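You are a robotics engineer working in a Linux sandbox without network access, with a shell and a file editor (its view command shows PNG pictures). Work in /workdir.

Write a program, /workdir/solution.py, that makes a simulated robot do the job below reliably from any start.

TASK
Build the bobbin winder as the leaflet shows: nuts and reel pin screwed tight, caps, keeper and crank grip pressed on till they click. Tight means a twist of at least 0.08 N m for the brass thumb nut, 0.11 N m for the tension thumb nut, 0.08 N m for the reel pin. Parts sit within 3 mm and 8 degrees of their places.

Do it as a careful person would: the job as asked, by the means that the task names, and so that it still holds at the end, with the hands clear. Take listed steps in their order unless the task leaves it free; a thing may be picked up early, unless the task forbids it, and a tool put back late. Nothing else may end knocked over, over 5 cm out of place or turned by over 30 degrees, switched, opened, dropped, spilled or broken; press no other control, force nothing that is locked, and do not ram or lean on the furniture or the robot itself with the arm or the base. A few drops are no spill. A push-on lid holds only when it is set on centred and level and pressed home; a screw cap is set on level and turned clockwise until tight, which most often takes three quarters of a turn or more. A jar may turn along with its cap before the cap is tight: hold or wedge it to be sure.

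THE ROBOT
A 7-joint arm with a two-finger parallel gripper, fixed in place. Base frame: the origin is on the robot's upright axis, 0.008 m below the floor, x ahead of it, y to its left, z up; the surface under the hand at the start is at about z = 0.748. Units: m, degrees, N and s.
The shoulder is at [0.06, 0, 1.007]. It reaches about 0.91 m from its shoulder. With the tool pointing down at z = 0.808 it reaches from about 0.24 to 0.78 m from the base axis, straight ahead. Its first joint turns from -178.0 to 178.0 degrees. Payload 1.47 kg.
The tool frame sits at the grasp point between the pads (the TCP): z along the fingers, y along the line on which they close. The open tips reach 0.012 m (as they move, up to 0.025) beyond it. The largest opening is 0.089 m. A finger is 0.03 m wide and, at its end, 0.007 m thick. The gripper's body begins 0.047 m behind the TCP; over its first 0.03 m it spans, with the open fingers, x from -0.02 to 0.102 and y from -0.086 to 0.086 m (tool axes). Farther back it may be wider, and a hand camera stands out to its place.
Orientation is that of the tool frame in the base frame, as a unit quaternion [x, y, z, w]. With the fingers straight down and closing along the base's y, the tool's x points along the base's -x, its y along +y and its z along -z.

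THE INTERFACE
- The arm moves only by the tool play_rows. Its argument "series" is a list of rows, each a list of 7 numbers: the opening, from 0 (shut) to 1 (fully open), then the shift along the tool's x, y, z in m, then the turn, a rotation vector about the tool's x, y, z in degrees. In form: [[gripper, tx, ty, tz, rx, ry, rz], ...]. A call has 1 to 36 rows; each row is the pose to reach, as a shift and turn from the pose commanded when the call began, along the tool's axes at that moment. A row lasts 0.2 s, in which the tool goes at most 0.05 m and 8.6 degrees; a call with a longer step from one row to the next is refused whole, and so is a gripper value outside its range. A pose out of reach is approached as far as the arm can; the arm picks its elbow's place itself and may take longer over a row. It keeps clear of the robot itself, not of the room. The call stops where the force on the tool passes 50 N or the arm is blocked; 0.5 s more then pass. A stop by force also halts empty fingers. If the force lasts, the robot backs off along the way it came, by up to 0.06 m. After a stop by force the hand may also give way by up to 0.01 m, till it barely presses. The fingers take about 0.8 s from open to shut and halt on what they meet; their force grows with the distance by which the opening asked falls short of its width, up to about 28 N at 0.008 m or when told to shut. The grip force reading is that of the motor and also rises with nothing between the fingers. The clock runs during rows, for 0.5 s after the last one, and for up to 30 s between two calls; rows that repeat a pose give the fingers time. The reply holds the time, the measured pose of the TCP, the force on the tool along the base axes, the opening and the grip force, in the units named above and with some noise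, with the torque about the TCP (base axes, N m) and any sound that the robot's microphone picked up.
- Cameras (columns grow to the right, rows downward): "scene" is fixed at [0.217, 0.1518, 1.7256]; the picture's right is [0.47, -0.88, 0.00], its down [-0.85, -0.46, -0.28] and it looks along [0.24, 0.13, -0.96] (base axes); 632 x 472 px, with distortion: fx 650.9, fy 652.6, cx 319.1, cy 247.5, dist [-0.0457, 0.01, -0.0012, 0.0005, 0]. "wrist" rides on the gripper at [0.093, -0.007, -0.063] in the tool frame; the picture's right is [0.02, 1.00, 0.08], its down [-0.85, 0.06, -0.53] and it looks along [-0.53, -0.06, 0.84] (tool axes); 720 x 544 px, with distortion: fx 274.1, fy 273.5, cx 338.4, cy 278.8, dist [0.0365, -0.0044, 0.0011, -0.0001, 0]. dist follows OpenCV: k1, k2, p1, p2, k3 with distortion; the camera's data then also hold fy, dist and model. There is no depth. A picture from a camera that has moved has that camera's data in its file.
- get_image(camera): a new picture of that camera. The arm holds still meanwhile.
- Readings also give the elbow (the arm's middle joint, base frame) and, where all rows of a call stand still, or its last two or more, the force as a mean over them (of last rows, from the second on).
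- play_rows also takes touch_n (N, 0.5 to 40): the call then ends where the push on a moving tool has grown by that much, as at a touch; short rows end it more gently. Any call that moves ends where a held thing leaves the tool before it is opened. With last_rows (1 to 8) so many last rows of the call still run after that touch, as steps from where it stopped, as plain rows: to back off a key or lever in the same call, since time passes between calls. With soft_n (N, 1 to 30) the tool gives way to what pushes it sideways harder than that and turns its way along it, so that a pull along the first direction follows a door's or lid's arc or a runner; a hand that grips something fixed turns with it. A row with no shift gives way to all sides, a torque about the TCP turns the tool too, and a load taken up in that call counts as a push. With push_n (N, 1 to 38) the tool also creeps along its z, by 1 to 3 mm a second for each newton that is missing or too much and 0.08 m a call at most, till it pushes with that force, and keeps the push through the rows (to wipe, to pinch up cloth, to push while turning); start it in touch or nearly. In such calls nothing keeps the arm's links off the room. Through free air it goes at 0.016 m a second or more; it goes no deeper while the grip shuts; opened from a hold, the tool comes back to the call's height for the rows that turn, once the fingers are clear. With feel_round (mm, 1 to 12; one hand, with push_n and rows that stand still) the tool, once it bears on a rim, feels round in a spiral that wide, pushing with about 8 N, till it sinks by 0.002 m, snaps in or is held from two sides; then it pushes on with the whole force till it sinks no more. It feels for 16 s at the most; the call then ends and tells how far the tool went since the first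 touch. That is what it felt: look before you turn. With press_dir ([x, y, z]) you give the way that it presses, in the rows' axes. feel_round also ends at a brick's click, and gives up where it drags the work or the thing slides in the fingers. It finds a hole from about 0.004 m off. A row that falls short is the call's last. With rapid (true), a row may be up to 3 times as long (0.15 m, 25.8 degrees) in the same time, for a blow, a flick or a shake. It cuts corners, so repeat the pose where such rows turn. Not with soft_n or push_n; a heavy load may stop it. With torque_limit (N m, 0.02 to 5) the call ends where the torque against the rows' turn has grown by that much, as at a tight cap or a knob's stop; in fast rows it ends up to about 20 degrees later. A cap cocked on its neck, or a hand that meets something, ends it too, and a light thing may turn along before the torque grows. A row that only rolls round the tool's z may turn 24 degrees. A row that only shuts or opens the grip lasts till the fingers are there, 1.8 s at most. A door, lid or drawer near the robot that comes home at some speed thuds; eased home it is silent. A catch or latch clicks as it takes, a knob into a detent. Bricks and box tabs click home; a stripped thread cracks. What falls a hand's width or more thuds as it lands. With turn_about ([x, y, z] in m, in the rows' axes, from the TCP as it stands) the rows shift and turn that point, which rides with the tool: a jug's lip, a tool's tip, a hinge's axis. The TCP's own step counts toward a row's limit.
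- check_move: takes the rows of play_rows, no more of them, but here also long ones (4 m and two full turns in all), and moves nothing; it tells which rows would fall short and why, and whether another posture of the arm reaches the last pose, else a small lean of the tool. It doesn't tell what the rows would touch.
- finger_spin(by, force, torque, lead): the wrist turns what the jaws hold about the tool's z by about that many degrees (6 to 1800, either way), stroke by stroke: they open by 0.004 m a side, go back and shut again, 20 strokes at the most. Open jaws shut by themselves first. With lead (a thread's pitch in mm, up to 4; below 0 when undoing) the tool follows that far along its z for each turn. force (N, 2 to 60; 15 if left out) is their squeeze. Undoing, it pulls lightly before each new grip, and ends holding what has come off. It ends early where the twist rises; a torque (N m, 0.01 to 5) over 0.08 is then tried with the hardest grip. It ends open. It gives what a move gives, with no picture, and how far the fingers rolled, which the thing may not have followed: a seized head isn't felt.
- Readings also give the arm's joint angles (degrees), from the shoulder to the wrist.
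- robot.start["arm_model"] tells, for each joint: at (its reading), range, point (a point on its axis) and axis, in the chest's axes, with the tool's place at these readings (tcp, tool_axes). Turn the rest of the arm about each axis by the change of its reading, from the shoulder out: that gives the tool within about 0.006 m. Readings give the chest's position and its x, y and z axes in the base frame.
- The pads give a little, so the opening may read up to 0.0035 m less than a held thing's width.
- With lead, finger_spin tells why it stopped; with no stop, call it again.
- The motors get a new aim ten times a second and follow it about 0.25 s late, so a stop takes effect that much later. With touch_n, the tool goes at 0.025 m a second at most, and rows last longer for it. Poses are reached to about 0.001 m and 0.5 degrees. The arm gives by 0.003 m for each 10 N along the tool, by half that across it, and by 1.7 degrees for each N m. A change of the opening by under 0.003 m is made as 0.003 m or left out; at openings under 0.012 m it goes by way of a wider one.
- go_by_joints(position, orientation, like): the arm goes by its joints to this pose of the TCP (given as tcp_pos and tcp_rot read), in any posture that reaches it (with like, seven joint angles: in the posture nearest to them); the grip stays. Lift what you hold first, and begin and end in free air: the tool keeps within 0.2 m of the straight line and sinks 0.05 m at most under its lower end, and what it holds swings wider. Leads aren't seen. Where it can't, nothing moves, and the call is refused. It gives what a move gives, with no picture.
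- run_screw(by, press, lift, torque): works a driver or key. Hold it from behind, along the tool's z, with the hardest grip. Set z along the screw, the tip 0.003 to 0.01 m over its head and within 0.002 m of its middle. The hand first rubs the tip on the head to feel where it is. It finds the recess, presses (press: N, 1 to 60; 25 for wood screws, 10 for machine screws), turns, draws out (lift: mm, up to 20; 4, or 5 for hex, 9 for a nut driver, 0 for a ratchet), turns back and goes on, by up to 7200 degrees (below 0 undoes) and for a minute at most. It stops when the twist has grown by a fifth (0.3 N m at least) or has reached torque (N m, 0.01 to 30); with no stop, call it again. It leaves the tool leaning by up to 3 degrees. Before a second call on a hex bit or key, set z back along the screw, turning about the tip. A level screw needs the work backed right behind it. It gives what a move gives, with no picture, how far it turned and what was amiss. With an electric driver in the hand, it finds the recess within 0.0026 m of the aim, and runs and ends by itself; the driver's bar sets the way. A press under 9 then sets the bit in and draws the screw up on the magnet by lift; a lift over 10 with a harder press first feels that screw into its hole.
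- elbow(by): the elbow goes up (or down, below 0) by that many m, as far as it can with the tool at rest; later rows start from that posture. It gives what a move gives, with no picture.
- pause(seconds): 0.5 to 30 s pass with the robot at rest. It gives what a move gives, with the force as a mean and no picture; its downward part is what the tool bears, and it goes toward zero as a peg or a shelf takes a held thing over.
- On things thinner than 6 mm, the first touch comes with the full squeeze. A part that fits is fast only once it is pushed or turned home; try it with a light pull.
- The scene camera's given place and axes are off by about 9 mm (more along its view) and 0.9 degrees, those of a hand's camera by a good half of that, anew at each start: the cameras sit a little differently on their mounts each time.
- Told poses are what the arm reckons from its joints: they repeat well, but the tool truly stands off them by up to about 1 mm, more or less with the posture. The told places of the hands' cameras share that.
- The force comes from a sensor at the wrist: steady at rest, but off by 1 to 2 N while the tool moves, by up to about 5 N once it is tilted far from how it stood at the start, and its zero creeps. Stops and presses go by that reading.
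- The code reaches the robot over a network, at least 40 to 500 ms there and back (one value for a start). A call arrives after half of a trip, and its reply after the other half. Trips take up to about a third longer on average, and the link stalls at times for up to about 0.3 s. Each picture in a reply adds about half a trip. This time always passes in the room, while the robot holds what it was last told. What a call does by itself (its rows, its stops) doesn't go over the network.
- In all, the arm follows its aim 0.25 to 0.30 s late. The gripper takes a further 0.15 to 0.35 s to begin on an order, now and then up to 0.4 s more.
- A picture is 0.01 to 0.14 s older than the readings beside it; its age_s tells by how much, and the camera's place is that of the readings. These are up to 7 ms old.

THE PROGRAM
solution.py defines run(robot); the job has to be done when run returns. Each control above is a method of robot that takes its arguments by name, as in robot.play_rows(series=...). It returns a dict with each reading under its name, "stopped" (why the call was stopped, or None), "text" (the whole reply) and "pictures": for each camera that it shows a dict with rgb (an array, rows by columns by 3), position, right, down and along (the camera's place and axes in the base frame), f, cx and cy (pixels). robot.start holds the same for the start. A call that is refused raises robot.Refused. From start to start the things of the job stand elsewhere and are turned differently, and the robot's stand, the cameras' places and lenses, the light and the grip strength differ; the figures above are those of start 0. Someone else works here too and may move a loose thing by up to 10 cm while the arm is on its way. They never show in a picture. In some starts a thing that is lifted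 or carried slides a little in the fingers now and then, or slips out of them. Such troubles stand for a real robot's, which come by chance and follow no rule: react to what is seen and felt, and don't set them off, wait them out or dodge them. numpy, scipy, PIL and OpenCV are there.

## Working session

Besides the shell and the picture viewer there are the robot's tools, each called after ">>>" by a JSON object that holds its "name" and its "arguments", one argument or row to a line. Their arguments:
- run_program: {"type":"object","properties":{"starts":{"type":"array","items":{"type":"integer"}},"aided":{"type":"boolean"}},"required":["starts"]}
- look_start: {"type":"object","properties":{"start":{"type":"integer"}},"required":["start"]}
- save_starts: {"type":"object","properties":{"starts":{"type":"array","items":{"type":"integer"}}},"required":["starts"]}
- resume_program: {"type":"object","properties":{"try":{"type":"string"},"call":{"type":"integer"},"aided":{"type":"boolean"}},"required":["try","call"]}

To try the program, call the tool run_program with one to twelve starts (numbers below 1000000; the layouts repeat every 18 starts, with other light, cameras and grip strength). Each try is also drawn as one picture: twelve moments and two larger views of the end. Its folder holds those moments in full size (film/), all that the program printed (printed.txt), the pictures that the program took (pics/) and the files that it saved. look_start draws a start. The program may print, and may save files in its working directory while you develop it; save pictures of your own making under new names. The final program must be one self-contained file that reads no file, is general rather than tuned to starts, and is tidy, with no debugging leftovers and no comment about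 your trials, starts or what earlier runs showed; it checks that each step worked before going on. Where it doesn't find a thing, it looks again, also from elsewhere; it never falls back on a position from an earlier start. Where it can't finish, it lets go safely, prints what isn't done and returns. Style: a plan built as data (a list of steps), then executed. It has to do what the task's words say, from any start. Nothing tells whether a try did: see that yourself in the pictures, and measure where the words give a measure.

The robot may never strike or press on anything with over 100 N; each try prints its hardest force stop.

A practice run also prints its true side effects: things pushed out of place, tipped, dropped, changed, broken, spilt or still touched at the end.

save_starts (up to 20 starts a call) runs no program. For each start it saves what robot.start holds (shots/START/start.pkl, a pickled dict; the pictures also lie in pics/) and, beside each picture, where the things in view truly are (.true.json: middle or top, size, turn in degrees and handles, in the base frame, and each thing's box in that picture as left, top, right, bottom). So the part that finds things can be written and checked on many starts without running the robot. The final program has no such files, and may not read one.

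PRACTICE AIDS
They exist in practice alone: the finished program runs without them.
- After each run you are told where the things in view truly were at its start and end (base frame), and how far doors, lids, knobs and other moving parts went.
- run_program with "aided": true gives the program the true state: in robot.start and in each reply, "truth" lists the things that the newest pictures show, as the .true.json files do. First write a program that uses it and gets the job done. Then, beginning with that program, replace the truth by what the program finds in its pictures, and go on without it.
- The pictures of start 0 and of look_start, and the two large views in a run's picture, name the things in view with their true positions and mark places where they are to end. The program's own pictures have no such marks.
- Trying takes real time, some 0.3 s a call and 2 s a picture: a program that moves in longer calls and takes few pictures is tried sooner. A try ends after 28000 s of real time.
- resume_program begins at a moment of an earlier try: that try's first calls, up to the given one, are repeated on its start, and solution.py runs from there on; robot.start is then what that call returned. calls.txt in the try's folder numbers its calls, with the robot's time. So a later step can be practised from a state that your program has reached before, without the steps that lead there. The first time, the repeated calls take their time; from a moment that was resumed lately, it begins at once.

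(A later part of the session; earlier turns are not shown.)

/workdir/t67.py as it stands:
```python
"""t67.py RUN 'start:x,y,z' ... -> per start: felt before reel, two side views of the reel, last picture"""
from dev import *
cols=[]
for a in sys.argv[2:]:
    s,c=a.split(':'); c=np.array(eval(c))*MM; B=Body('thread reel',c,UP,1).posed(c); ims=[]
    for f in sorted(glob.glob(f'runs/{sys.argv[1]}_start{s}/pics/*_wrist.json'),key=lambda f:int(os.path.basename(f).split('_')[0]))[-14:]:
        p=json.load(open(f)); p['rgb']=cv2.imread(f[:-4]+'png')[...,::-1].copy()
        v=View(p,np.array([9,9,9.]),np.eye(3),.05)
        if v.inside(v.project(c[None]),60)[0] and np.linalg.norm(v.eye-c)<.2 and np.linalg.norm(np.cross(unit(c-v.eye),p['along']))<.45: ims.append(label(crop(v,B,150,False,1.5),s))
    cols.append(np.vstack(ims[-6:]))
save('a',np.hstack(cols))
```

>>> {"name": "run_program", "arguments": {
  "starts": [3100,3101,3102,3103,3104,3105,3106,3107,3108,3109]
}}

```text
start 3100: the program ran to its end; ended at 1592 s after 775 calls; force stops 0; side effects: none; picture: runs/066_start3100/film.png
truly, at the start (base frame, m): winder base middle [0.448, 0.26, 0.765], turned 53.0 degrees; spacer collar middle [0.258, 0.378, 0.75], turned -43.0 degrees; spacer collar middle [0.44, 0.613, 0.744], turned 143.0 degrees; spacer collar middle [0.219, 0.359, 0.744], turned 90.0 degrees; hand wheel middle [0.47, 0.669, 0.753], turned 141.0 degrees; idler wheel middle [0.526, 0.403, 0.747], turned -170.0 degrees; spindle pulley middle [0.192, 0.435, 0.756], turned 54.0 degrees; bobbin middle [0.375, 0.435, 0.752], turned 138.0 degrees; tension disc middle [0.565, 0.125, 0.754], turned 126.0 degrees; tension disc middle [0.608, 0.075, 0.754], turned 143.0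 degrees; tension spring middle [0.329, 0.325, 0.746], turned -46.0 degrees; felt washer middle [0.693, 0.147, 0.755], turned -56.0 degrees; thread reel middle [0.588, 0.361, 0.763], turned 156.0 degrees; brass thumb nut middle [0.487, 0.448, 0.746], turned 105.0 degrees; crank grip middle [0.239, 0.323, 0.747], turned -132.0 degrees; idler cap middle [0.648, 0.3, 0.746], turned -147.0 degrees
truly, at the end (base frame, m): winder base middle [0.447, 0.261, 0.765], turned 54.0 degrees; spacer collar middle [0.452, 0.267, 0.757], turned 43.0 degrees; hand wheel middle [0.408, 0.206, 0.774], turned 50.0 degrees; idler wheel middle [0.436, 0.245, 0.768], turned -96.0 degrees; spindle pulley middle [0.452, 0.267, 0.777], turned -24.0 degrees; bobbin middle [0.452, 0.267, 0.778], turned -160.0 degrees; tension disc middle [0.489, 0.288, 0.763], turned 151.0 degrees; tension disc middle [0.489, 0.288, 0.766], turned 177.0 degrees; tension spring middle [0.489, 0.288, 0.773], turned -44.0 degrees; thread reel middle [0.484, 0.336, 0.798], turned 100.0 degrees; brass thumb nut middle [0.408, 0.206, 0.787], turned 97.0 degrees; crank grip middle [0.422, 0.223, 0.784], turned -128.0 degrees; idler cap middle [0.437, 0.246, 0.781], turned -64.0 degrees; bobbin keeper middle [0.452, 0.267, 0.791], turned -116.0 degrees; tension thumb nut middle [0.489, 0.287, 0.784], turned 114.0 degrees; reel cap middle [0.484, 0.336, 0.826], turned 56.0 degrees
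hand wheel: the crank pin was not seen
brass thumb nut: the arm stopped short (held up or out of reach)
brass thumb nut: tight at 0.22 N m
tension thumb nut: tight at 0.21 N m
reel pin: tight at 0.17 N m
The bobbin winder is built.

start 3101: the program ran to its end; ended at 1868 s after 732 calls; force stops 0; side effects: none; picture: runs/066_start3101/film.png
truly, at the start (base frame, m): winder base middle [0.473, 0.189, 0.76], turned -51.0 degrees; spacer collar middle [0.314, 0.302, 0.746], turned 46.0 degrees; spacer collar middle [0.379, 0.158, 0.74], turned -134.0 degrees; spacer collar middle [0.261, 0.272, 0.746], turned -64.0 degrees; hand wheel middle [0.318, 0.402, 0.754], turned -71.0 degrees; idler wheel middle [0.494, 0.287, 0.743], turned -139.0 degrees; spindle pulley middle [0.336, 0.27, 0.757], turned 127.0 degrees; bobbin middle [0.58, -0.097, 0.747], turned -149.0 degrees; tension disc middle [0.571, 0.007, 0.75], turned -59.0 degrees; tension disc middle [0.611, -0.043, 0.75], turned -38.0 degrees; tension spring middle [0.744, 0.051, 0.748], turned 72.0 degrees; felt washer middle [0.695, 0.028, 0.75], turned 142.0 degrees; thread reel middle [0.584, 0.187, 0.758], turned 117.0 degrees; brass thumb nut middle [0.411, 0.408, 0.747], turned 108.0 degrees; crank grip middle [0.398, 0.463, 0.749], turned 111.0 degrees; idler cap middle [0.372, 0.103, 0.742], turned 103.0 degrees
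truly, at the end (base frame, m): winder base middle [0.472, 0.188, 0.76], turned -52.0 degrees; spacer collar middle [0.477, 0.182, 0.753], turned -95.0 degrees; hand wheel middle [0.432, 0.24, 0.769], turned -49.0 degrees; idler wheel middle [0.461, 0.202, 0.763], turned -136.0 degrees; spindle pulley middle [0.477, 0.182, 0.772], turned 104.0 degrees; bobbin middle [0.478, 0.182, 0.773], turned -80.0 degrees; tension disc middle [0.487, 0.142, 0.758], turned -6.0 degrees; tension disc middle [0.487, 0.142, 0.761], turned -8.0 degrees; tension spring middle [0.487, 0.143, 0.768], turned 92.0 degrees; felt washer middle [0.534, 0.134, 0.768], turned 61.0 degrees; thread reel middle [0.534, 0.134, 0.792], turned 106.0 degrees; brass thumb nut middle [0.432, 0.24, 0.781], turned 162.0 degrees; crank grip middle [0.446, 0.223, 0.778], turned 170.0 degrees; idler cap middle [0.461, 0.202, 0.776], turned 119.0 degrees; bobbin keeper middle [0.477, 0.182, 0.785], turned 146.0 degrees; tension thumb nut middle [0.487, 0.142, 0.779], turned -11.0 degrees
brass thumb nut: tight at 0.24 N m
bobbin keeper: the bobbin keeper is no longer where it was
tension thumb nut: tight at 0.23 N m
reel pin: tight at 0.16 N m
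The bobbin winder is built.

start 3102: the program ran to its end; ended at 16 s after 10 calls; force stops 0; side effects: none; picture: runs/066_start3102/film.png
truly, at the start (base frame, m): winder base middle [0.494, 0.296, 0.757], turned -47.0 degrees; spacer collar middle [0.595, 0.087, 0.742], turned 142.0 degrees; spacer collar middle [0.497, 0.441, 0.735], turned 12.0 degrees; spacer collar middle [0.274, 0.252, 0.741], turned 17.0 degrees; hand wheel middle [0.35, 0.487, 0.751], turned 143.0 degrees; idler wheel middle [0.357, 0.275, 0.738], turned -45.0 degrees; spindle pulley middle [0.494, 0.135, 0.748], turned 32.0 degrees; bobbin middle [0.804, 0.242, 0.737], turned 53.0 degrees; tension disc middle [0.571, 0.108, 0.746], turned -35.0 degrees; tension disc middle [0.628, 0.069, 0.746], turned 154.0 degrees; tension spring middle [0.236, 0.338, 0.743], turned -52.0 degrees; felt washer middle [0.694, 0.167, 0.747], turned -26.0 degrees; thread reel middle [0.429, 0.223, 0.755], turned 133.0 degrees; brass thumb nut middle [0.59, 0.325, 0.737], turned -14.0 degrees; crank grip middle [0.404, 0.597, 0.738], turned -139.0 degrees; idler cap middle [0.302, 0.424, 0.743], turned -121.0 degrees
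truly, at the end (base frame, m): winder base middle [0.494, 0.296, 0.757], turned -47.0 degrees; spacer collar middle [0.595, 0.087, 0.742], turned 142.0 degrees; spacer collar middle [0.497, 0.441, 0.735], turned 12.0 degrees; spacer collar middle [0.274, 0.252, 0.741], turned 17.0 degrees; hand wheel middle [0.35, 0.487, 0.751], turned 143.0 degrees; idler wheel middle [0.357, 0.275, 0.738], turned -45.0 degrees; spindle pulley middle [0.494, 0.135, 0.748], turned 32.0 degrees; bobbin middle [0.804, 0.242, 0.737], turned 53.0 degrees; tension disc middle [0.571, 0.108, 0.746], turned -35.0 degrees; tension disc middle [0.628, 0.069, 0.746], turned 154.0 degrees; tension spring middle [0.236, 0.338, 0.743], turned -52.0 degrees; felt washer middle [0.694, 0.167, 0.747], turned -26.0 degrees; thread reel middle [0.429, 0.223, 0.755], turned 133.0 degrees; brass thumb nut middle [0.59, 0.325, 0.737], turned -14.0 degrees; crank grip middle [0.404, 0.597, 0.738], turned -139.0 degrees; idler cap middle [0.302, 0.424, 0.743], turned -121.0 degrees
Stopped: the winder's base and its leaflet were not found. Not done: spacer collar, spacer collar, spacer collar, spindle pulley, hand wheel, idler wheel, brass thumb nut, idler cap, crank grip, bobbin, bobbin keeper, tension disc, tension disc, tension spring, tension thumb nut, reel pin, felt washer, thread reel, reel cap, the last look.

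start 3103: the program ran to its end; ended at 1416 s after 676 calls; force stops 0; side effects: none; picture: runs/066_start3103/film.png
truly, at the start (base frame, m): winder base middle [0.48, 0.21, 0.773], turned -81.0 degrees; spacer collar middle [0.396, 0.109, 0.751], turned 54.0 degrees; spacer collar middle [0.373, 0.323, 0.751], turned -52.0 degrees; spacer collar middle [0.391, 0.257, 0.751], turned 44.0 degrees; hand wheel middle [0.463, 0.436, 0.767], turned 45.0 degrees; idler wheel middle [0.347, 0.385, 0.76], turned 80.0 degrees; spindle pulley middle [0.273, 0.147, 0.764], turned -79.0 degrees; bobbin middle [0.357, 0.185, 0.753], turned 43.0 degrees; tension disc middle [0.38, 0.033, 0.762], turned 102.0 degrees; tension disc middle [0.381, -0.038, 0.762], turned -71.0 degrees; tension spring middle [0.333, 0.098, 0.753], turned 176.0 degrees; felt washer middle [0.501, -0.035, 0.763], turned 117.0 degrees; thread reel middle [0.672, -0.025, 0.771], turned -70.0 degrees; brass thumb nut middle [0.44, 0.38, 0.759], turned 161.0 degrees; crank grip middle [0.304, 0.233, 0.754], turned 94.0 degrees; idler cap middle [0.307, 0.153, 0.753], turned 100.0 degrees
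truly, at the end (base frame, m): winder base middle [0.481, 0.21, 0.773], turned -81.0 degrees; spacer collar middle [0.482, 0.201, 0.766], turned -72.0 degrees; hand wheel middle [0.469, 0.282, 0.783], turned -83.0 degrees; idler wheel middle [0.477, 0.23, 0.777], turned 19.0 degrees; spindle pulley middle [0.482, 0.201, 0.786], turned -9.0 degrees; bobbin middle [0.482, 0.201, 0.788], turned 1.0 degrees; tension disc middle [0.471, 0.158, 0.771], turned 119.0 degrees; tension disc middle [0.47, 0.158, 0.774], turned -40.0 degrees; tension spring middle [0.471, 0.157, 0.782], turned 171.0 degrees; felt washer middle [0.512, 0.125, 0.782], turned 116.0 degrees; thread reel middle [0.512, 0.125, 0.809], turned -2.0 degrees; brass thumb nut middle [0.469, 0.282, 0.797], turned -115.0 degrees; crank grip middle [0.472, 0.258, 0.794], turned -65.0 degrees; idler cap middle [0.477, 0.23, 0.791], turned 130.0 degrees; bobbin keeper middle [0.482, 0.201, 0.801], turned 102.0 degrees; tension thumb nut middle [0.47, 0.158, 0.794], turned -131.0 degrees
brass thumb nut: tight at 0.17 N m
tension thumb nut: tight at 0.21 N m
reel pin: tight at 0.18 N m
thread reel: the fingers did not close on the thread reel
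The bobbin winder is built.

start 3104: the program ran to its end; ended at 1806 s after 835 calls; force stops 0; side effects: none; picture: runs/066_start3104/film.png
truly, at the start (base frame, m): winder base middle [0.417, -0.174, 0.771], turned 163.0 degrees; spacer collar middle [0.237, -0.091, 0.749], turned -9.0 degrees; spacer collar middle [0.241, -0.13, 0.749], turned 93.0 degrees; spacer collar middle [0.334, 0.045, 0.755], turned 4.0 degrees; hand wheel middle [0.518, 0.05, 0.764], turned 57.0 degrees; idler wheel middle [0.49, -0.278, 0.752], turned 129.0 degrees; spindle pulley middle [0.386, 0.018, 0.767], turned -25.0 degrees; bobbin middle [0.252, -0.461, 0.751], turned 150.0 degrees; tension disc middle [0.359, -0.38, 0.76], turned 89.0 degrees; tension disc middle [0.363, -0.45, 0.76], turned 77.0 degrees; tension spring middle [0.252, -0.32, 0.751], turned 66.0 degrees; felt washer middle [0.482, -0.443, 0.76], turned -104.0 degrees; thread reel middle [0.294, -0.29, 0.769], turned 2.0 degrees; brass thumb nut middle [0.257, -0.181, 0.75], turned 10.0 degrees; crank grip middle [0.362, -0.026, 0.758], turned -58.0 degrees; idler cap middle [0.455, 0.047, 0.757], turned 85.0 degrees
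truly, at the end (base frame, m): winder base middle [0.416, -0.173, 0.771], turned 163.0 degrees; spacer collar middle [0.408, -0.17, 0.763], turned -38.0 degrees; hand wheel middle [0.485, -0.194, 0.781], turned 163.0 degrees; idler wheel middle [0.435, -0.179, 0.774], turned 42.0 degrees; spindle pulley middle [0.408, -0.171, 0.783], turned -50.0 degrees; bobbin middle [0.408, -0.171, 0.785], turned 122.0 degrees; tension disc middle [0.374, -0.141, 0.772], turned 131.0 degrees; tension disc middle [0.375, -0.141, 0.769], turned 113.0 degrees; tension spring middle [0.375, -0.142, 0.779], turned 95.0 degrees; thread reel middle [0.327, -0.164, 0.806], turned 16.0 degrees; brass thumb nut middle [0.485, -0.194, 0.794], turned -8.0 degrees; crank grip middle [0.462, -0.187, 0.791], turned 115.0 degrees; idler cap middle [0.435, -0.179, 0.788], turned 60.0 degrees; bobbin keeper middle [0.408, -0.171, 0.798], turned -95.0 degrees; tension thumb nut middle [0.375, -0.141, 0.791], turned -1.0 degrees; reel cap middle [0.327, -0.163, 0.836], turned -66.0 degrees
brass thumb nut: tight at 0.22 N m
crank grip: the crank grip is no longer where it was
tension thumb nut: tight at 0.21 N m
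reel pin: tight at 0.19 N m
The bobbin winder is built.

start 3105: the program ran to its end; ended at 1577 s after 694 calls; force stops 0; side effects: none; picture: runs/066_start3105/film.png
truly, at the start (base frame, m): winder base middle [0.45, 0.29, 0.769], turned -49.0 degrees; spacer collar middle [0.42, 0.092, 0.748], turned 120.0 degrees; spacer collar middle [0.302, 0.239, 0.748], turned -93.0 degrees; spacer collar middle [0.509, 0.355, 0.748], turned 154.0 degrees; hand wheel middle [0.322, 0.472, 0.762], turned -100.0 degrees; idler wheel middle [0.261, 0.396, 0.757], turned 99.0 degrees; spindle pulley middle [0.224, 0.469, 0.76], turned 63.0 degrees; bobbin middle [0.749, 0.196, 0.75], turned 68.0 degrees; tension disc middle [0.523, 0.066, 0.758], turned 129.0 degrees; tension disc middle [0.572, 0.027, 0.758], turned -22.0 degrees; tension spring middle [0.319, 0.203, 0.75], turned 142.0 degrees; felt washer middle [0.641, 0.112, 0.759], turned 152.0 degrees; thread reel middle [0.607, 0.152, 0.772], turned 120.0 degrees; brass thumb nut middle [0.13, 0.315, 0.755], turned -175.0 degrees; crank grip middle [0.221, 0.379, 0.757], turned -71.0 degrees; idler cap middle [0.227, 0.415, 0.756], turned 175.0 degrees
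truly, at the end (base frame, m): winder base middle [0.449, 0.288, 0.769], turned -49.0 degrees; spacer collar middle [0.454, 0.282, 0.761], turned 153.0 degrees; hand wheel middle [0.406, 0.338, 0.777], turned -50.0 degrees; idler wheel middle [0.437, 0.302, 0.772], turned 40.0 degrees; spindle pulley middle [0.454, 0.282, 0.78], turned 53.0 degrees; bobbin middle [0.454, 0.282, 0.782], turned 147.0 degrees; tension disc middle [0.465, 0.243, 0.767], turned 160.0 degrees; tension disc middle [0.466, 0.243, 0.769], turned 9.0 degrees; tension spring middle [0.465, 0.243, 0.776], turned 149.0 degrees; felt washer middle [0.513, 0.237, 0.777], turned -166.0 degrees; thread reel middle [0.514, 0.237, 0.801], turned 142.0 degrees; brass thumb nut middle [0.406, 0.338, 0.79], turned -161.0 degrees; crank grip middle [0.42, 0.321, 0.787], turned 146.0 degrees; idler cap middle [0.437, 0.302, 0.784], turned -133.0 degrees; bobbin keeper middle [0.454, 0.282, 0.794], turned -155.0 degrees; tension thumb nut middle [0.465, 0.243, 0.787], turned 27.0 degrees
brass thumb nut: tight at 0.20 N m
bobbin keeper: the bobbin keeper is no longer where it was
tension thumb nut: tight at 0.21 N m
reel pin: tight at 0.16 N m
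The bobbin winder is built.

start 3106: the program ran to its end; ended at 1658 s after 762 calls; force stops 0; side effects: none; picture: runs/066_start3106/film.png
truly, at the start (base frame, m): winder base middle [0.419, -0.142, 0.773], turned -97.0 degrees; spacer collar middle [0.505, -0.051, 0.753], turned 71.0 degrees; spacer collar middle [0.257, 0.126, 0.753], turned -9.0 degrees; spacer collar middle [0.239, -0.229, 0.753], turned 136.0 degrees; hand wheel middle [0.459, 0.118, 0.767], turned -14.0 degrees; idler wheel middle [0.252, -0.086, 0.756], turned 145.0 degrees; spindle pulley middle [0.258, 0.161, 0.764], turned -158.0 degrees; bobbin middle [0.302, -0.294, 0.76], turned -73.0 degrees; tension disc middle [0.356, -0.308, 0.763], turned 88.0 degrees; tension disc middle [0.358, -0.371, 0.763], turned -87.0 degrees; tension spring middle [0.335, -0.216, 0.755], turned 124.0 degrees; felt washer middle [0.467, -0.368, 0.763], turned -77.0 degrees; thread reel middle [0.33, -0.172, 0.771], turned -70.0 degrees; brass thumb nut middle [0.362, -0.09, 0.754], turned 121.0 degrees; crank grip middle [0.463, -0.005, 0.756], turned -14.0 degrees; idler cap middle [0.251, -0.002, 0.755], turned -179.0 degrees
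truly, at the end (base frame, m): winder base middle [0.418, -0.142, 0.773], turned -97.0 degrees; spacer collar middle [0.417, -0.15, 0.766], turned 71.0 degrees; hand wheel middle [0.426, -0.076, 0.782], turned -98.0 degrees; idler wheel middle [0.42, -0.124, 0.776], turned -153.0 degrees; spindle pulley middle [0.417, -0.15, 0.785], turned 143.0 degrees; bobbin middle [0.417, -0.15, 0.787], turned -117.0 degrees; tension disc middle [0.396, -0.185, 0.771], turned 109.0 degrees; tension disc middle [0.395, -0.185, 0.774], turned -64.0 degrees; thread reel middle [0.423, -0.225, 0.805], turned -63.0 degrees; brass thumb nut middle [0.426, -0.076, 0.794], turned 179.0 degrees; crank grip middle [0.423, -0.098, 0.792], turned 89.0 degrees; idler cap middle [0.42, -0.124, 0.789], turned 84.0 degrees; bobbin keeper middle [0.417, -0.15, 0.798], turned 149.0 degrees; tension thumb nut middle [0.395, -0.185, 0.792], turned -3.0 degrees; reel cap middle [0.423, -0.224, 0.834], turned -39.0 degrees; winder parts board middle [0.415, -0.338, 0.757], turned -88.0 degrees
hand wheel: the hand can't bring the hand wheel to its post
brass thumb nut: tight at 0.24 N m
bobbin: the arm stopped short (stopped in row 7: the held thing left the tool; the commanded pose is now the measured one)
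tension thumb nut: tight at 0.24 N m
reel pin: tight at 0.16 N m
The bobbin winder is built.

start 3107: the program ran to its end; ended at 1534 s after 735 calls; force stops 0; side effects: none; picture: runs/066_start3107/film.png
truly, at the start (base frame, m): winder base middle [0.481, 0.235, 0.77], turned -41.0 degrees; spacer collar middle [0.461, 0.375, 0.748], turned 97.0 degrees; spacer collar middle [0.216, 0.391, 0.751], turned -109.0 degrees; spacer collar middle [0.199, 0.266, 0.748], turned 168.0 degrees; hand wheel middle [0.289, 0.225, 0.76], turned 143.0 degrees; idler wheel middle [0.329, 0.143, 0.751], turned -63.0 degrees; spindle pulley middle [0.348, 0.332, 0.766], turned -58.0 degrees; bobbin middle [0.413, 0.09, 0.749], turned 127.0 degrees; tension disc middle [0.538, 0.05, 0.758], turned 146.0 degrees; tension disc middle [0.589, 0.002, 0.758], turned -38.0 degrees; tension spring middle [0.44, 0.126, 0.75], turned -163.0 degrees; felt washer middle [0.669, 0.089, 0.759], turned 155.0 degrees; thread reel middle [0.535, 0.308, 0.768], turned -88.0 degrees; brass thumb nut middle [0.373, 0.186, 0.749], turned -27.0 degrees; crank grip middle [0.284, 0.32, 0.756], turned -54.0 degrees; idler cap middle [0.595, 0.146, 0.756], turned -34.0 degrees
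truly, at the end (base frame, m): winder base middle [0.48, 0.235, 0.77], turned -42.0 degrees; spacer collar middle [0.486, 0.229, 0.762], turned 78.0 degrees; hand wheel middle [0.426, 0.283, 0.779], turned -41.0 degrees; idler wheel middle [0.465, 0.248, 0.773], turned -24.0 degrees; spindle pulley middle [0.486, 0.229, 0.782], turned -77.0 degrees; bobbin middle [0.486, 0.229, 0.784], turned 178.0 degrees; tension disc middle [0.504, 0.188, 0.768], turned 148.0 degrees; tension disc middle [0.504, 0.188, 0.771], turned -21.0 degrees; thread reel middle [0.557, 0.188, 0.804], turned -98.0 degrees; brass thumb nut middle [0.426, 0.282, 0.793], turned 178.0 degrees; crank grip middle [0.444, 0.267, 0.79], turned 6.0 degrees; idler cap middle [0.465, 0.248, 0.787], turned 35.0 degrees; bobbin keeper middle [0.486, 0.229, 0.797], turned -54.0 degrees; tension thumb nut middle [0.504, 0.188, 0.79], turned -12.0 degrees; reel cap middle [0.556, 0.188, 0.835], turned -3.0 degrees; winder parts board middle [0.606, 0.073, 0.752], turned -43.0 degrees
brass thumb nut: tight at 0.17 N m
bobbin keeper: the bobbin keeper is no longer where it was
tension thumb nut: tight at 0.24 N m
reel pin: tight at 0.17 N m
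The bobbin winder is built.

start 3108: the program ran to its end; ended at 1542 s after 753 calls; force stops 0; side effects: none; picture: runs/066_start3108/film.png
truly, at the start (base frame, m): winder base middle [0.449, 0.315, 0.77], turned -44.0 degrees; spacer collar middle [0.328, 0.327, 0.749], turned -120.0 degrees; spacer collar middle [0.311, 0.387, 0.749], turned 159.0 degrees; spacer collar middle [0.26, 0.449, 0.755], turned -155.0 degrees; hand wheel middle [0.433, 0.464, 0.758], turned -46.0 degrees; idler wheel middle [0.244, 0.301, 0.752], turned 57.0 degrees; spindle pulley middle [0.358, 0.24, 0.761], turned 145.0 degrees; bobbin middle [0.473, 0.193, 0.751], turned 149.0 degrees; tension disc middle [0.495, 0.116, 0.759], turned -47.0 degrees; tension disc middle [0.545, 0.075, 0.759], turned -49.0 degrees; tension spring middle [0.568, 0.136, 0.757], turned -24.0 degrees; felt washer middle [0.615, 0.159, 0.76], turned -49.0 degrees; thread reel middle [0.372, 0.166, 0.768], turned -79.0 degrees; brass thumb nut middle [0.174, 0.433, 0.757], turned 110.0 degrees; crank grip middle [0.526, 0.352, 0.752], turned -4.0 degrees; idler cap middle [0.413, 0.242, 0.751], turned 107.0 degrees
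truly, at the end (base frame, m): winder base middle [0.448, 0.314, 0.77], turned -44.0 degrees; spacer collar middle [0.454, 0.308, 0.762], turned 176.0 degrees; hand wheel middle [0.401, 0.36, 0.778], turned -44.0 degrees; idler wheel middle [0.435, 0.327, 0.773], turned 63.0 degrees; spindle pulley middle [0.454, 0.308, 0.781], turned 145.0 degrees; bobbin middle [0.455, 0.308, 0.783], turned -163.0 degrees; tension disc middle [0.469, 0.27, 0.768], turned -9.0 degrees; tension disc middle [0.469, 0.271, 0.77], turned -13.0 degrees; thread reel middle [0.517, 0.269, 0.802], turned -62.0 degrees; brass thumb nut middle [0.401, 0.36, 0.791], turned 47.0 degrees; crank grip middle [0.416, 0.345, 0.788], turned 108.0 degrees; idler cap middle [0.435, 0.327, 0.785], turned 93.0 degrees; bobbin keeper middle [0.454, 0.308, 0.795], turned -36.0 degrees; tension thumb nut middle [0.469, 0.27, 0.788], turned 134.0 degrees; reel cap middle [0.517, 0.269, 0.83], turned -146.0 degrees; winder leaflet middle [0.59, 0.477, 0.884], turned -46.0 degrees
brass thumb nut: tight at 0.18 N m
tension thumb nut: tight at 0.21 N m
reel pin: tight at 0.16 N m
The bobbin winder is built.

start 3109: the program ran to its end; ended at 1618 s after 774 calls; force stops 0; side effects: none; picture: runs/066_start3109/film.png
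truly, at the start (base frame, m): winder base middle [0.504, 0.22, 0.758], turned -3.0 degrees; spacer collar middle [0.721, 0.519, 0.736], turned -40.0 degrees; spacer collar middle [0.611, 0.554, 0.736], turned -149.0 degrees; spacer collar middle [0.495, 0.322, 0.736], turned 103.0 degrees; hand wheel middle [0.491, 0.453, 0.752], turned -70.0 degrees; idler wheel middle [0.625, 0.364, 0.739], turned -59.0 degrees; spindle pulley middle [0.601, 0.435, 0.755], turned -151.0 degrees; bobbin middle [0.462, 0.36, 0.738], turned -7.0 degrees; tension disc middle [0.448, 0.067, 0.747], turned -94.0 degrees; tension disc middle [0.447, -0.003, 0.747], turned -73.0 degrees; tension spring middle [0.648, 0.244, 0.738], turned -13.0 degrees; felt washer middle [0.566, -0.005, 0.747], turned -74.0 degrees; thread reel middle [0.748, -0.019, 0.756], turned 126.0 degrees; brass thumb nut middle [0.569, 0.328, 0.738], turned -43.0 degrees; crank grip middle [0.661, 0.177, 0.739], turned -15.0 degrees; idler cap middle [0.447, 0.525, 0.744], turned 12.0 degrees
truly, at the end (base frame, m): winder base middle [0.503, 0.22, 0.758], turned -3.0 degrees; spacer collar middle [0.512, 0.22, 0.75], turned -41.0 degrees; hand wheel middle [0.432, 0.224, 0.768], turned -3.0 degrees; idler wheel middle [0.484, 0.222, 0.762], turned -123.0 degrees; spindle pulley middle [0.512, 0.22, 0.771], turned -82.0 degrees; bobbin middle [0.512, 0.22, 0.773], turned 49.0 degrees; tension disc middle [0.552, 0.2, 0.756], turned -70.0 degrees; tension disc middle [0.551, 0.2, 0.759], turned -48.0 degrees; tension spring middle [0.55, 0.2, 0.767], turned -112.0 degrees; thread reel middle [0.592, 0.232, 0.793], turned -107.0 degrees; brass thumb nut middle [0.431, 0.224, 0.781], turned -4.0 degrees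; crank grip middle [0.455, 0.223, 0.778], turned 157.0 degrees; idler cap middle [0.483, 0.222, 0.776], turned -32.0 degrees; bobbin keeper middle [0.512, 0.22, 0.786], turned 133.0 degrees; tension thumb nut middle [0.551, 0.199, 0.779], turned -75.0 degrees; reel cap middle [0.592, 0.232, 0.824], turned 153.0 degrees
brass thumb nut: tight at 0.27 N m
tension thumb nut: tight at 0.22 N m
reel pin: tight at 0.16 N m
The bobbin winder is built.
```

```bash
cd /workdir && ls runs/066_start3102 runs/066_start3102/pics && cat runs/066_start3102/printed.txt && cat runs/066_start3102/calls.txt | head -30 && wc -l src/*.py && python3 t67.py 066 3100:484,336,798 3101:534,134,792 3103:512,125,809 3104:327,-164,806 3105:514,237,801 3106:423,-225,805 3107:557,188,804 3108:517,269,802 3109:592,232,793
```

```text
runs/066_start3102:
calls.txt
film
film.png
pics
printed.txt
solution.py

runs/066_start3102/pics:
000_scene.json
000_scene.png
000_wrist.json
000_wrist.png
002_wrist.json
002_wrist.png
004_wrist.json
004_wrist.png
007_wrist.json
007_wrist.png
009_wrist.json
009_wrist.png
012_wrist.json
012_wrist.png
Stopped: the winder's base and its leaflet were not found. Not done: spacer collar, spacer collar, spacer collar, spindle pulley, hand wheel, idler wheel, brass thumb nut, idler cap, crank grip, bobbin, bobbin keeper, tension disc, tension disc, tension spring, tension thumb nut, reel pin, felt washer, thread reel, reel cap, the last look.
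1 1.8 s go_by_joints
2 1.9 s get_image
3 4.9 s go_by_joints
4 5.0 s get_image
5 8.7 s go_by_joints
6 8.7 s get_image
7 12.1 s go_by_joints
8 12.2 s get_image
9 15.8 s go_by_joints
10 15.9 s get_image
    87 src/a_head.py
    71 src/b_kin.py
   131 src/c_view.py
   250 src/d_shape.py
   115 src/e_base.py
    91 src/f_table.py
   359 src/g_find.py
   136 src/h_arm.py
   181 src/i_space.py
   295 src/j_bench.py
   155 src/k_grasp.py
   604 src/l_job.py
    18 src/m_run.py
  2493 totalTraceback (most recent call last):
  File "/workdir/t67.py", line 11, in <module>
    save('a',np.hstack(cols))
             ~~~~~~~~~^^^^^^
    return _nx.concatenate(arrs, 1, dtype=dtype, casting=casting)
           ~~~~~~~~~~~~~~~^^^^^^^^^^^^^^^^^^^^^^^^^^^^^^^^^^^^^^^
ValueError: all the input array dimensions except for the concatenation axis must match exactly, but along dimension 0, the array at index 0 has size 900 and the array at index 2 has size 750
```

```bash
cd /workdir && cat src/e_base.py
```

```text
# ---- Finding the base ----

# The winder's base, in mm at the kit's nominal size: x along the plate, z up from the plate's top.
PLATE = np.array([110.0, 42.0, 14.3])
GOLD_LINE = (106.0, 37.55)
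# Which of the points on the gold line lie at the plate's ends.
SHORT_SIDES = slice(100, None)
POSTS = {"wheel post": (-70.15, 0.1, 0), "idler post": (-19.15, 0.1, 0), "spindle post": (8.65, 0.1, 0),
         "tension post": (48.0, -17.9, 0), "reel boss": (86.05, 16.05, 0)}
CRANK_THROW = 23.1
BARE_PLATE = [(48, 22, 0), (88, -22, 0)]


class Base(namedtuple("Base", "top yaw scale")):
    """The middle of the plate's top, its heading, and the size of this kit against the nominal one."""

    def place(self, local):
        return self.top + self.scale * MM * np.asarray(local, float) @ turn(UP, self.yaw).T

    @property
    def table(self):
        return self.top[2] - PLATE[2] * MM * self.scale

    def beyond(self, points):
        """How far points lie outside the plate, as seen from above."""
        return (np.abs((points - self.top) @ turn(UP, self.yaw)) - PLATE * MM * self.scale)[..., :2].max(-1)

    def gold_line(self):
        """Points and directions of the line that is painted round the plate."""
        a, b = GOLD_LINE
        long = [(x, side * b, 0, 1, 0, 0) for side in (-1, 1) for x in np.linspace(5 - a, a - 5, 50)]
        short = [(side * a, y, 0, 0, 1, 0) for side in (-1, 1) for y in np.linspace(5 - b, b - 5, 24)]
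        line = np.array(long + short, float)
        return self.place(line[:, :3]), line[:, 3:] @ turn(UP, self.yaw).T


def trace_gold_line(view, base, reach):
    """Which points of the plate's gold line are found within reach pixels, where, and the directions across it."""
    points, tangents = base.gold_line()
    pixels, normals = view.across(points, tangents)
    offsets = np.arange(-reach - 3, reach + 3.01, 0.5)
    colours = view.sample(pixels[:, None] + normals[:, None] * offsets[:, None])
    warm = colours @ [0.5, 0.5, -0.5]
    sides = np.maximum(np.roll(warm, 6, 1), np.roll(warm, -6, 1))
    ridge = -4 * ndimage.gaussian_filter1d(warm, 2, axis=1, order=2) * (warm > sides)
    shift, strength = peaks_along(ridge[:, 6:-6], offsets[6:-6])
    shown = view.sees(points, 5)
    return ndimage.binary_opening(shown & (strength > 2.5), np.ones(3)), pixels + normals * shift[:, None], normals, shown


def fit_base(views, base, free, reaches=(10, 4, 2), mount=None, traces=None):
    """Fits the free ones of x, y, yaw, z, scale and the mount's error to the gold line.

    Gives the base, the mount's error, and for each view how many points of the line agree."""
    state = np.r_[base.top[:2], base.yaw, base.top[2], base.scale, np.zeros(6) if mount is None else mount]
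    steps = np.array([MM, MM, 0.5, MM, 0.01, MM, MM, MM, 0.005, 0.005, 0.005])[:free]

    def misses(change, traces):
        x = state + np.r_[change * steps, np.zeros(11 - free)]
        points = Base(x[[0, 1, 3]], x[2], x[4]).gold_line()[0]
        for view in views if free > 5 else ():
            view.correct(x[5:])
        return [((view.project(points) - at) * normals).sum(1)[found]
                for view, (found, at, normals, _) in zip(views, traces)]

    agreeing, inertia = np.zeros(len(views)), 0.02 if free > 3 else 0.5
    for reach in reaches:
        traces = traces or [trace_gold_line(view, base, reach) for view in views]
        change = least_squares(lambda c: np.concatenate(misses(c, traces) + [inertia * c]), np.zeros(free),
                               loss="cauchy", f_scale=reach / 6, max_nfev=15).x
        agreeing = np.array([(np.abs(miss) < 1.0).sum() for miss in misses(change, traces)])
        state[:free] += change * steps
        base, traces = Base(state[[0, 1, 3]], state[2], state[4]), None
    return base, state[5:], agreeing


def spot_base(view, middle, half_sizes, yaws, scales):
    """Searches a picture for the dark plate with its gold line, at the height of middle; None if it isn't there."""
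    chart = Chart(middle, 0.0, half_sizes, 1.25 * MM)
    colours, shown = view.from_above(chart.points)
    warm = (colours @ [0.5, 0.5, -0.5]).astype(np.float32)
    ridge = cv2.morphologyEx(warm, cv2.MORPH_TOPHAT, np.ones((5, 5))) / (np.abs(cv2.blur(warm, (7, 7))) + 10)
    ridge = cv2.dilate(np.clip(ridge, 0, 0.4) * shown, np.ones((3, 3)))[::3, ::3]
    grey = cv2.blur(colours, (5, 5))[::3, ::3]
    dull = (np.clip(1.5 - np.ptp(grey, axis=2) / 16, 0, 1) * (grey.max(2) < 130) * shown[::3, ::3]).astype(np.float32)
    offsets = np.moveaxis(np.indices((71, 71)) - 35.0, 0, -1) * 3.75
    found = []
    for yaw, scale in itertools.product(yaws, scales):
        outside = (np.abs(offsets @ turn(UP, yaw)[:2, :2]) - scale * np.array(GOLD_LINE)).max(-1)
        line, face = np.clip(1 - np.abs(outside) / 4, 0, 1), 1.0 * (outside < -7)
        score = cv2.filter2D(ridge, -1, line / line.sum() - face / face.sum(), borderType=cv2.BORDER_CONSTANT)
        score += 0.1 * cv2.filter2D(dull, -1, face / face.sum(), borderType=cv2.BORDER_CONSTANT)
        best = np.unravel_index(score.argmax(), score.shape)
        found.append((score.max(), Base(chart.point(3 * np.array(best)), float(yaw), scale)))
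    for _, base in sorted(found, key=lambda f: -f[0])[:3]:
        base, _, agreeing = fit_base([view], base, 4, (8, 4, 2))
        if agreeing[0] > 95:
            return base
    return None


def calibrate(views, base):
    """Finds the base and the camera mount's error from views of the base taken with the hand turned many ways."""
    sightings = [(view, spot_base(view, base.top, (0.17, 0.17), base.yaw + np.array([-2.5, 0, 2.5]),
                                  np.arange(0.82, 1.2, 0.04))) for view in views]
    sightings = [(view, seen) for view, seen in sightings if seen]
    if len(sightings) < 3:
        return base, np.zeros(6), np.zeros(len(views))
    traces = [trace_gold_line(view, seen, 3) for view, seen in sightings]
    base, mount, _ = fit_base([view for view, _ in sightings], base, 11, (30, 4), traces=traces)
    for view in views:
        view.correct(mount)
    return fit_base(views, base, 11, (6, 2), mount)
```

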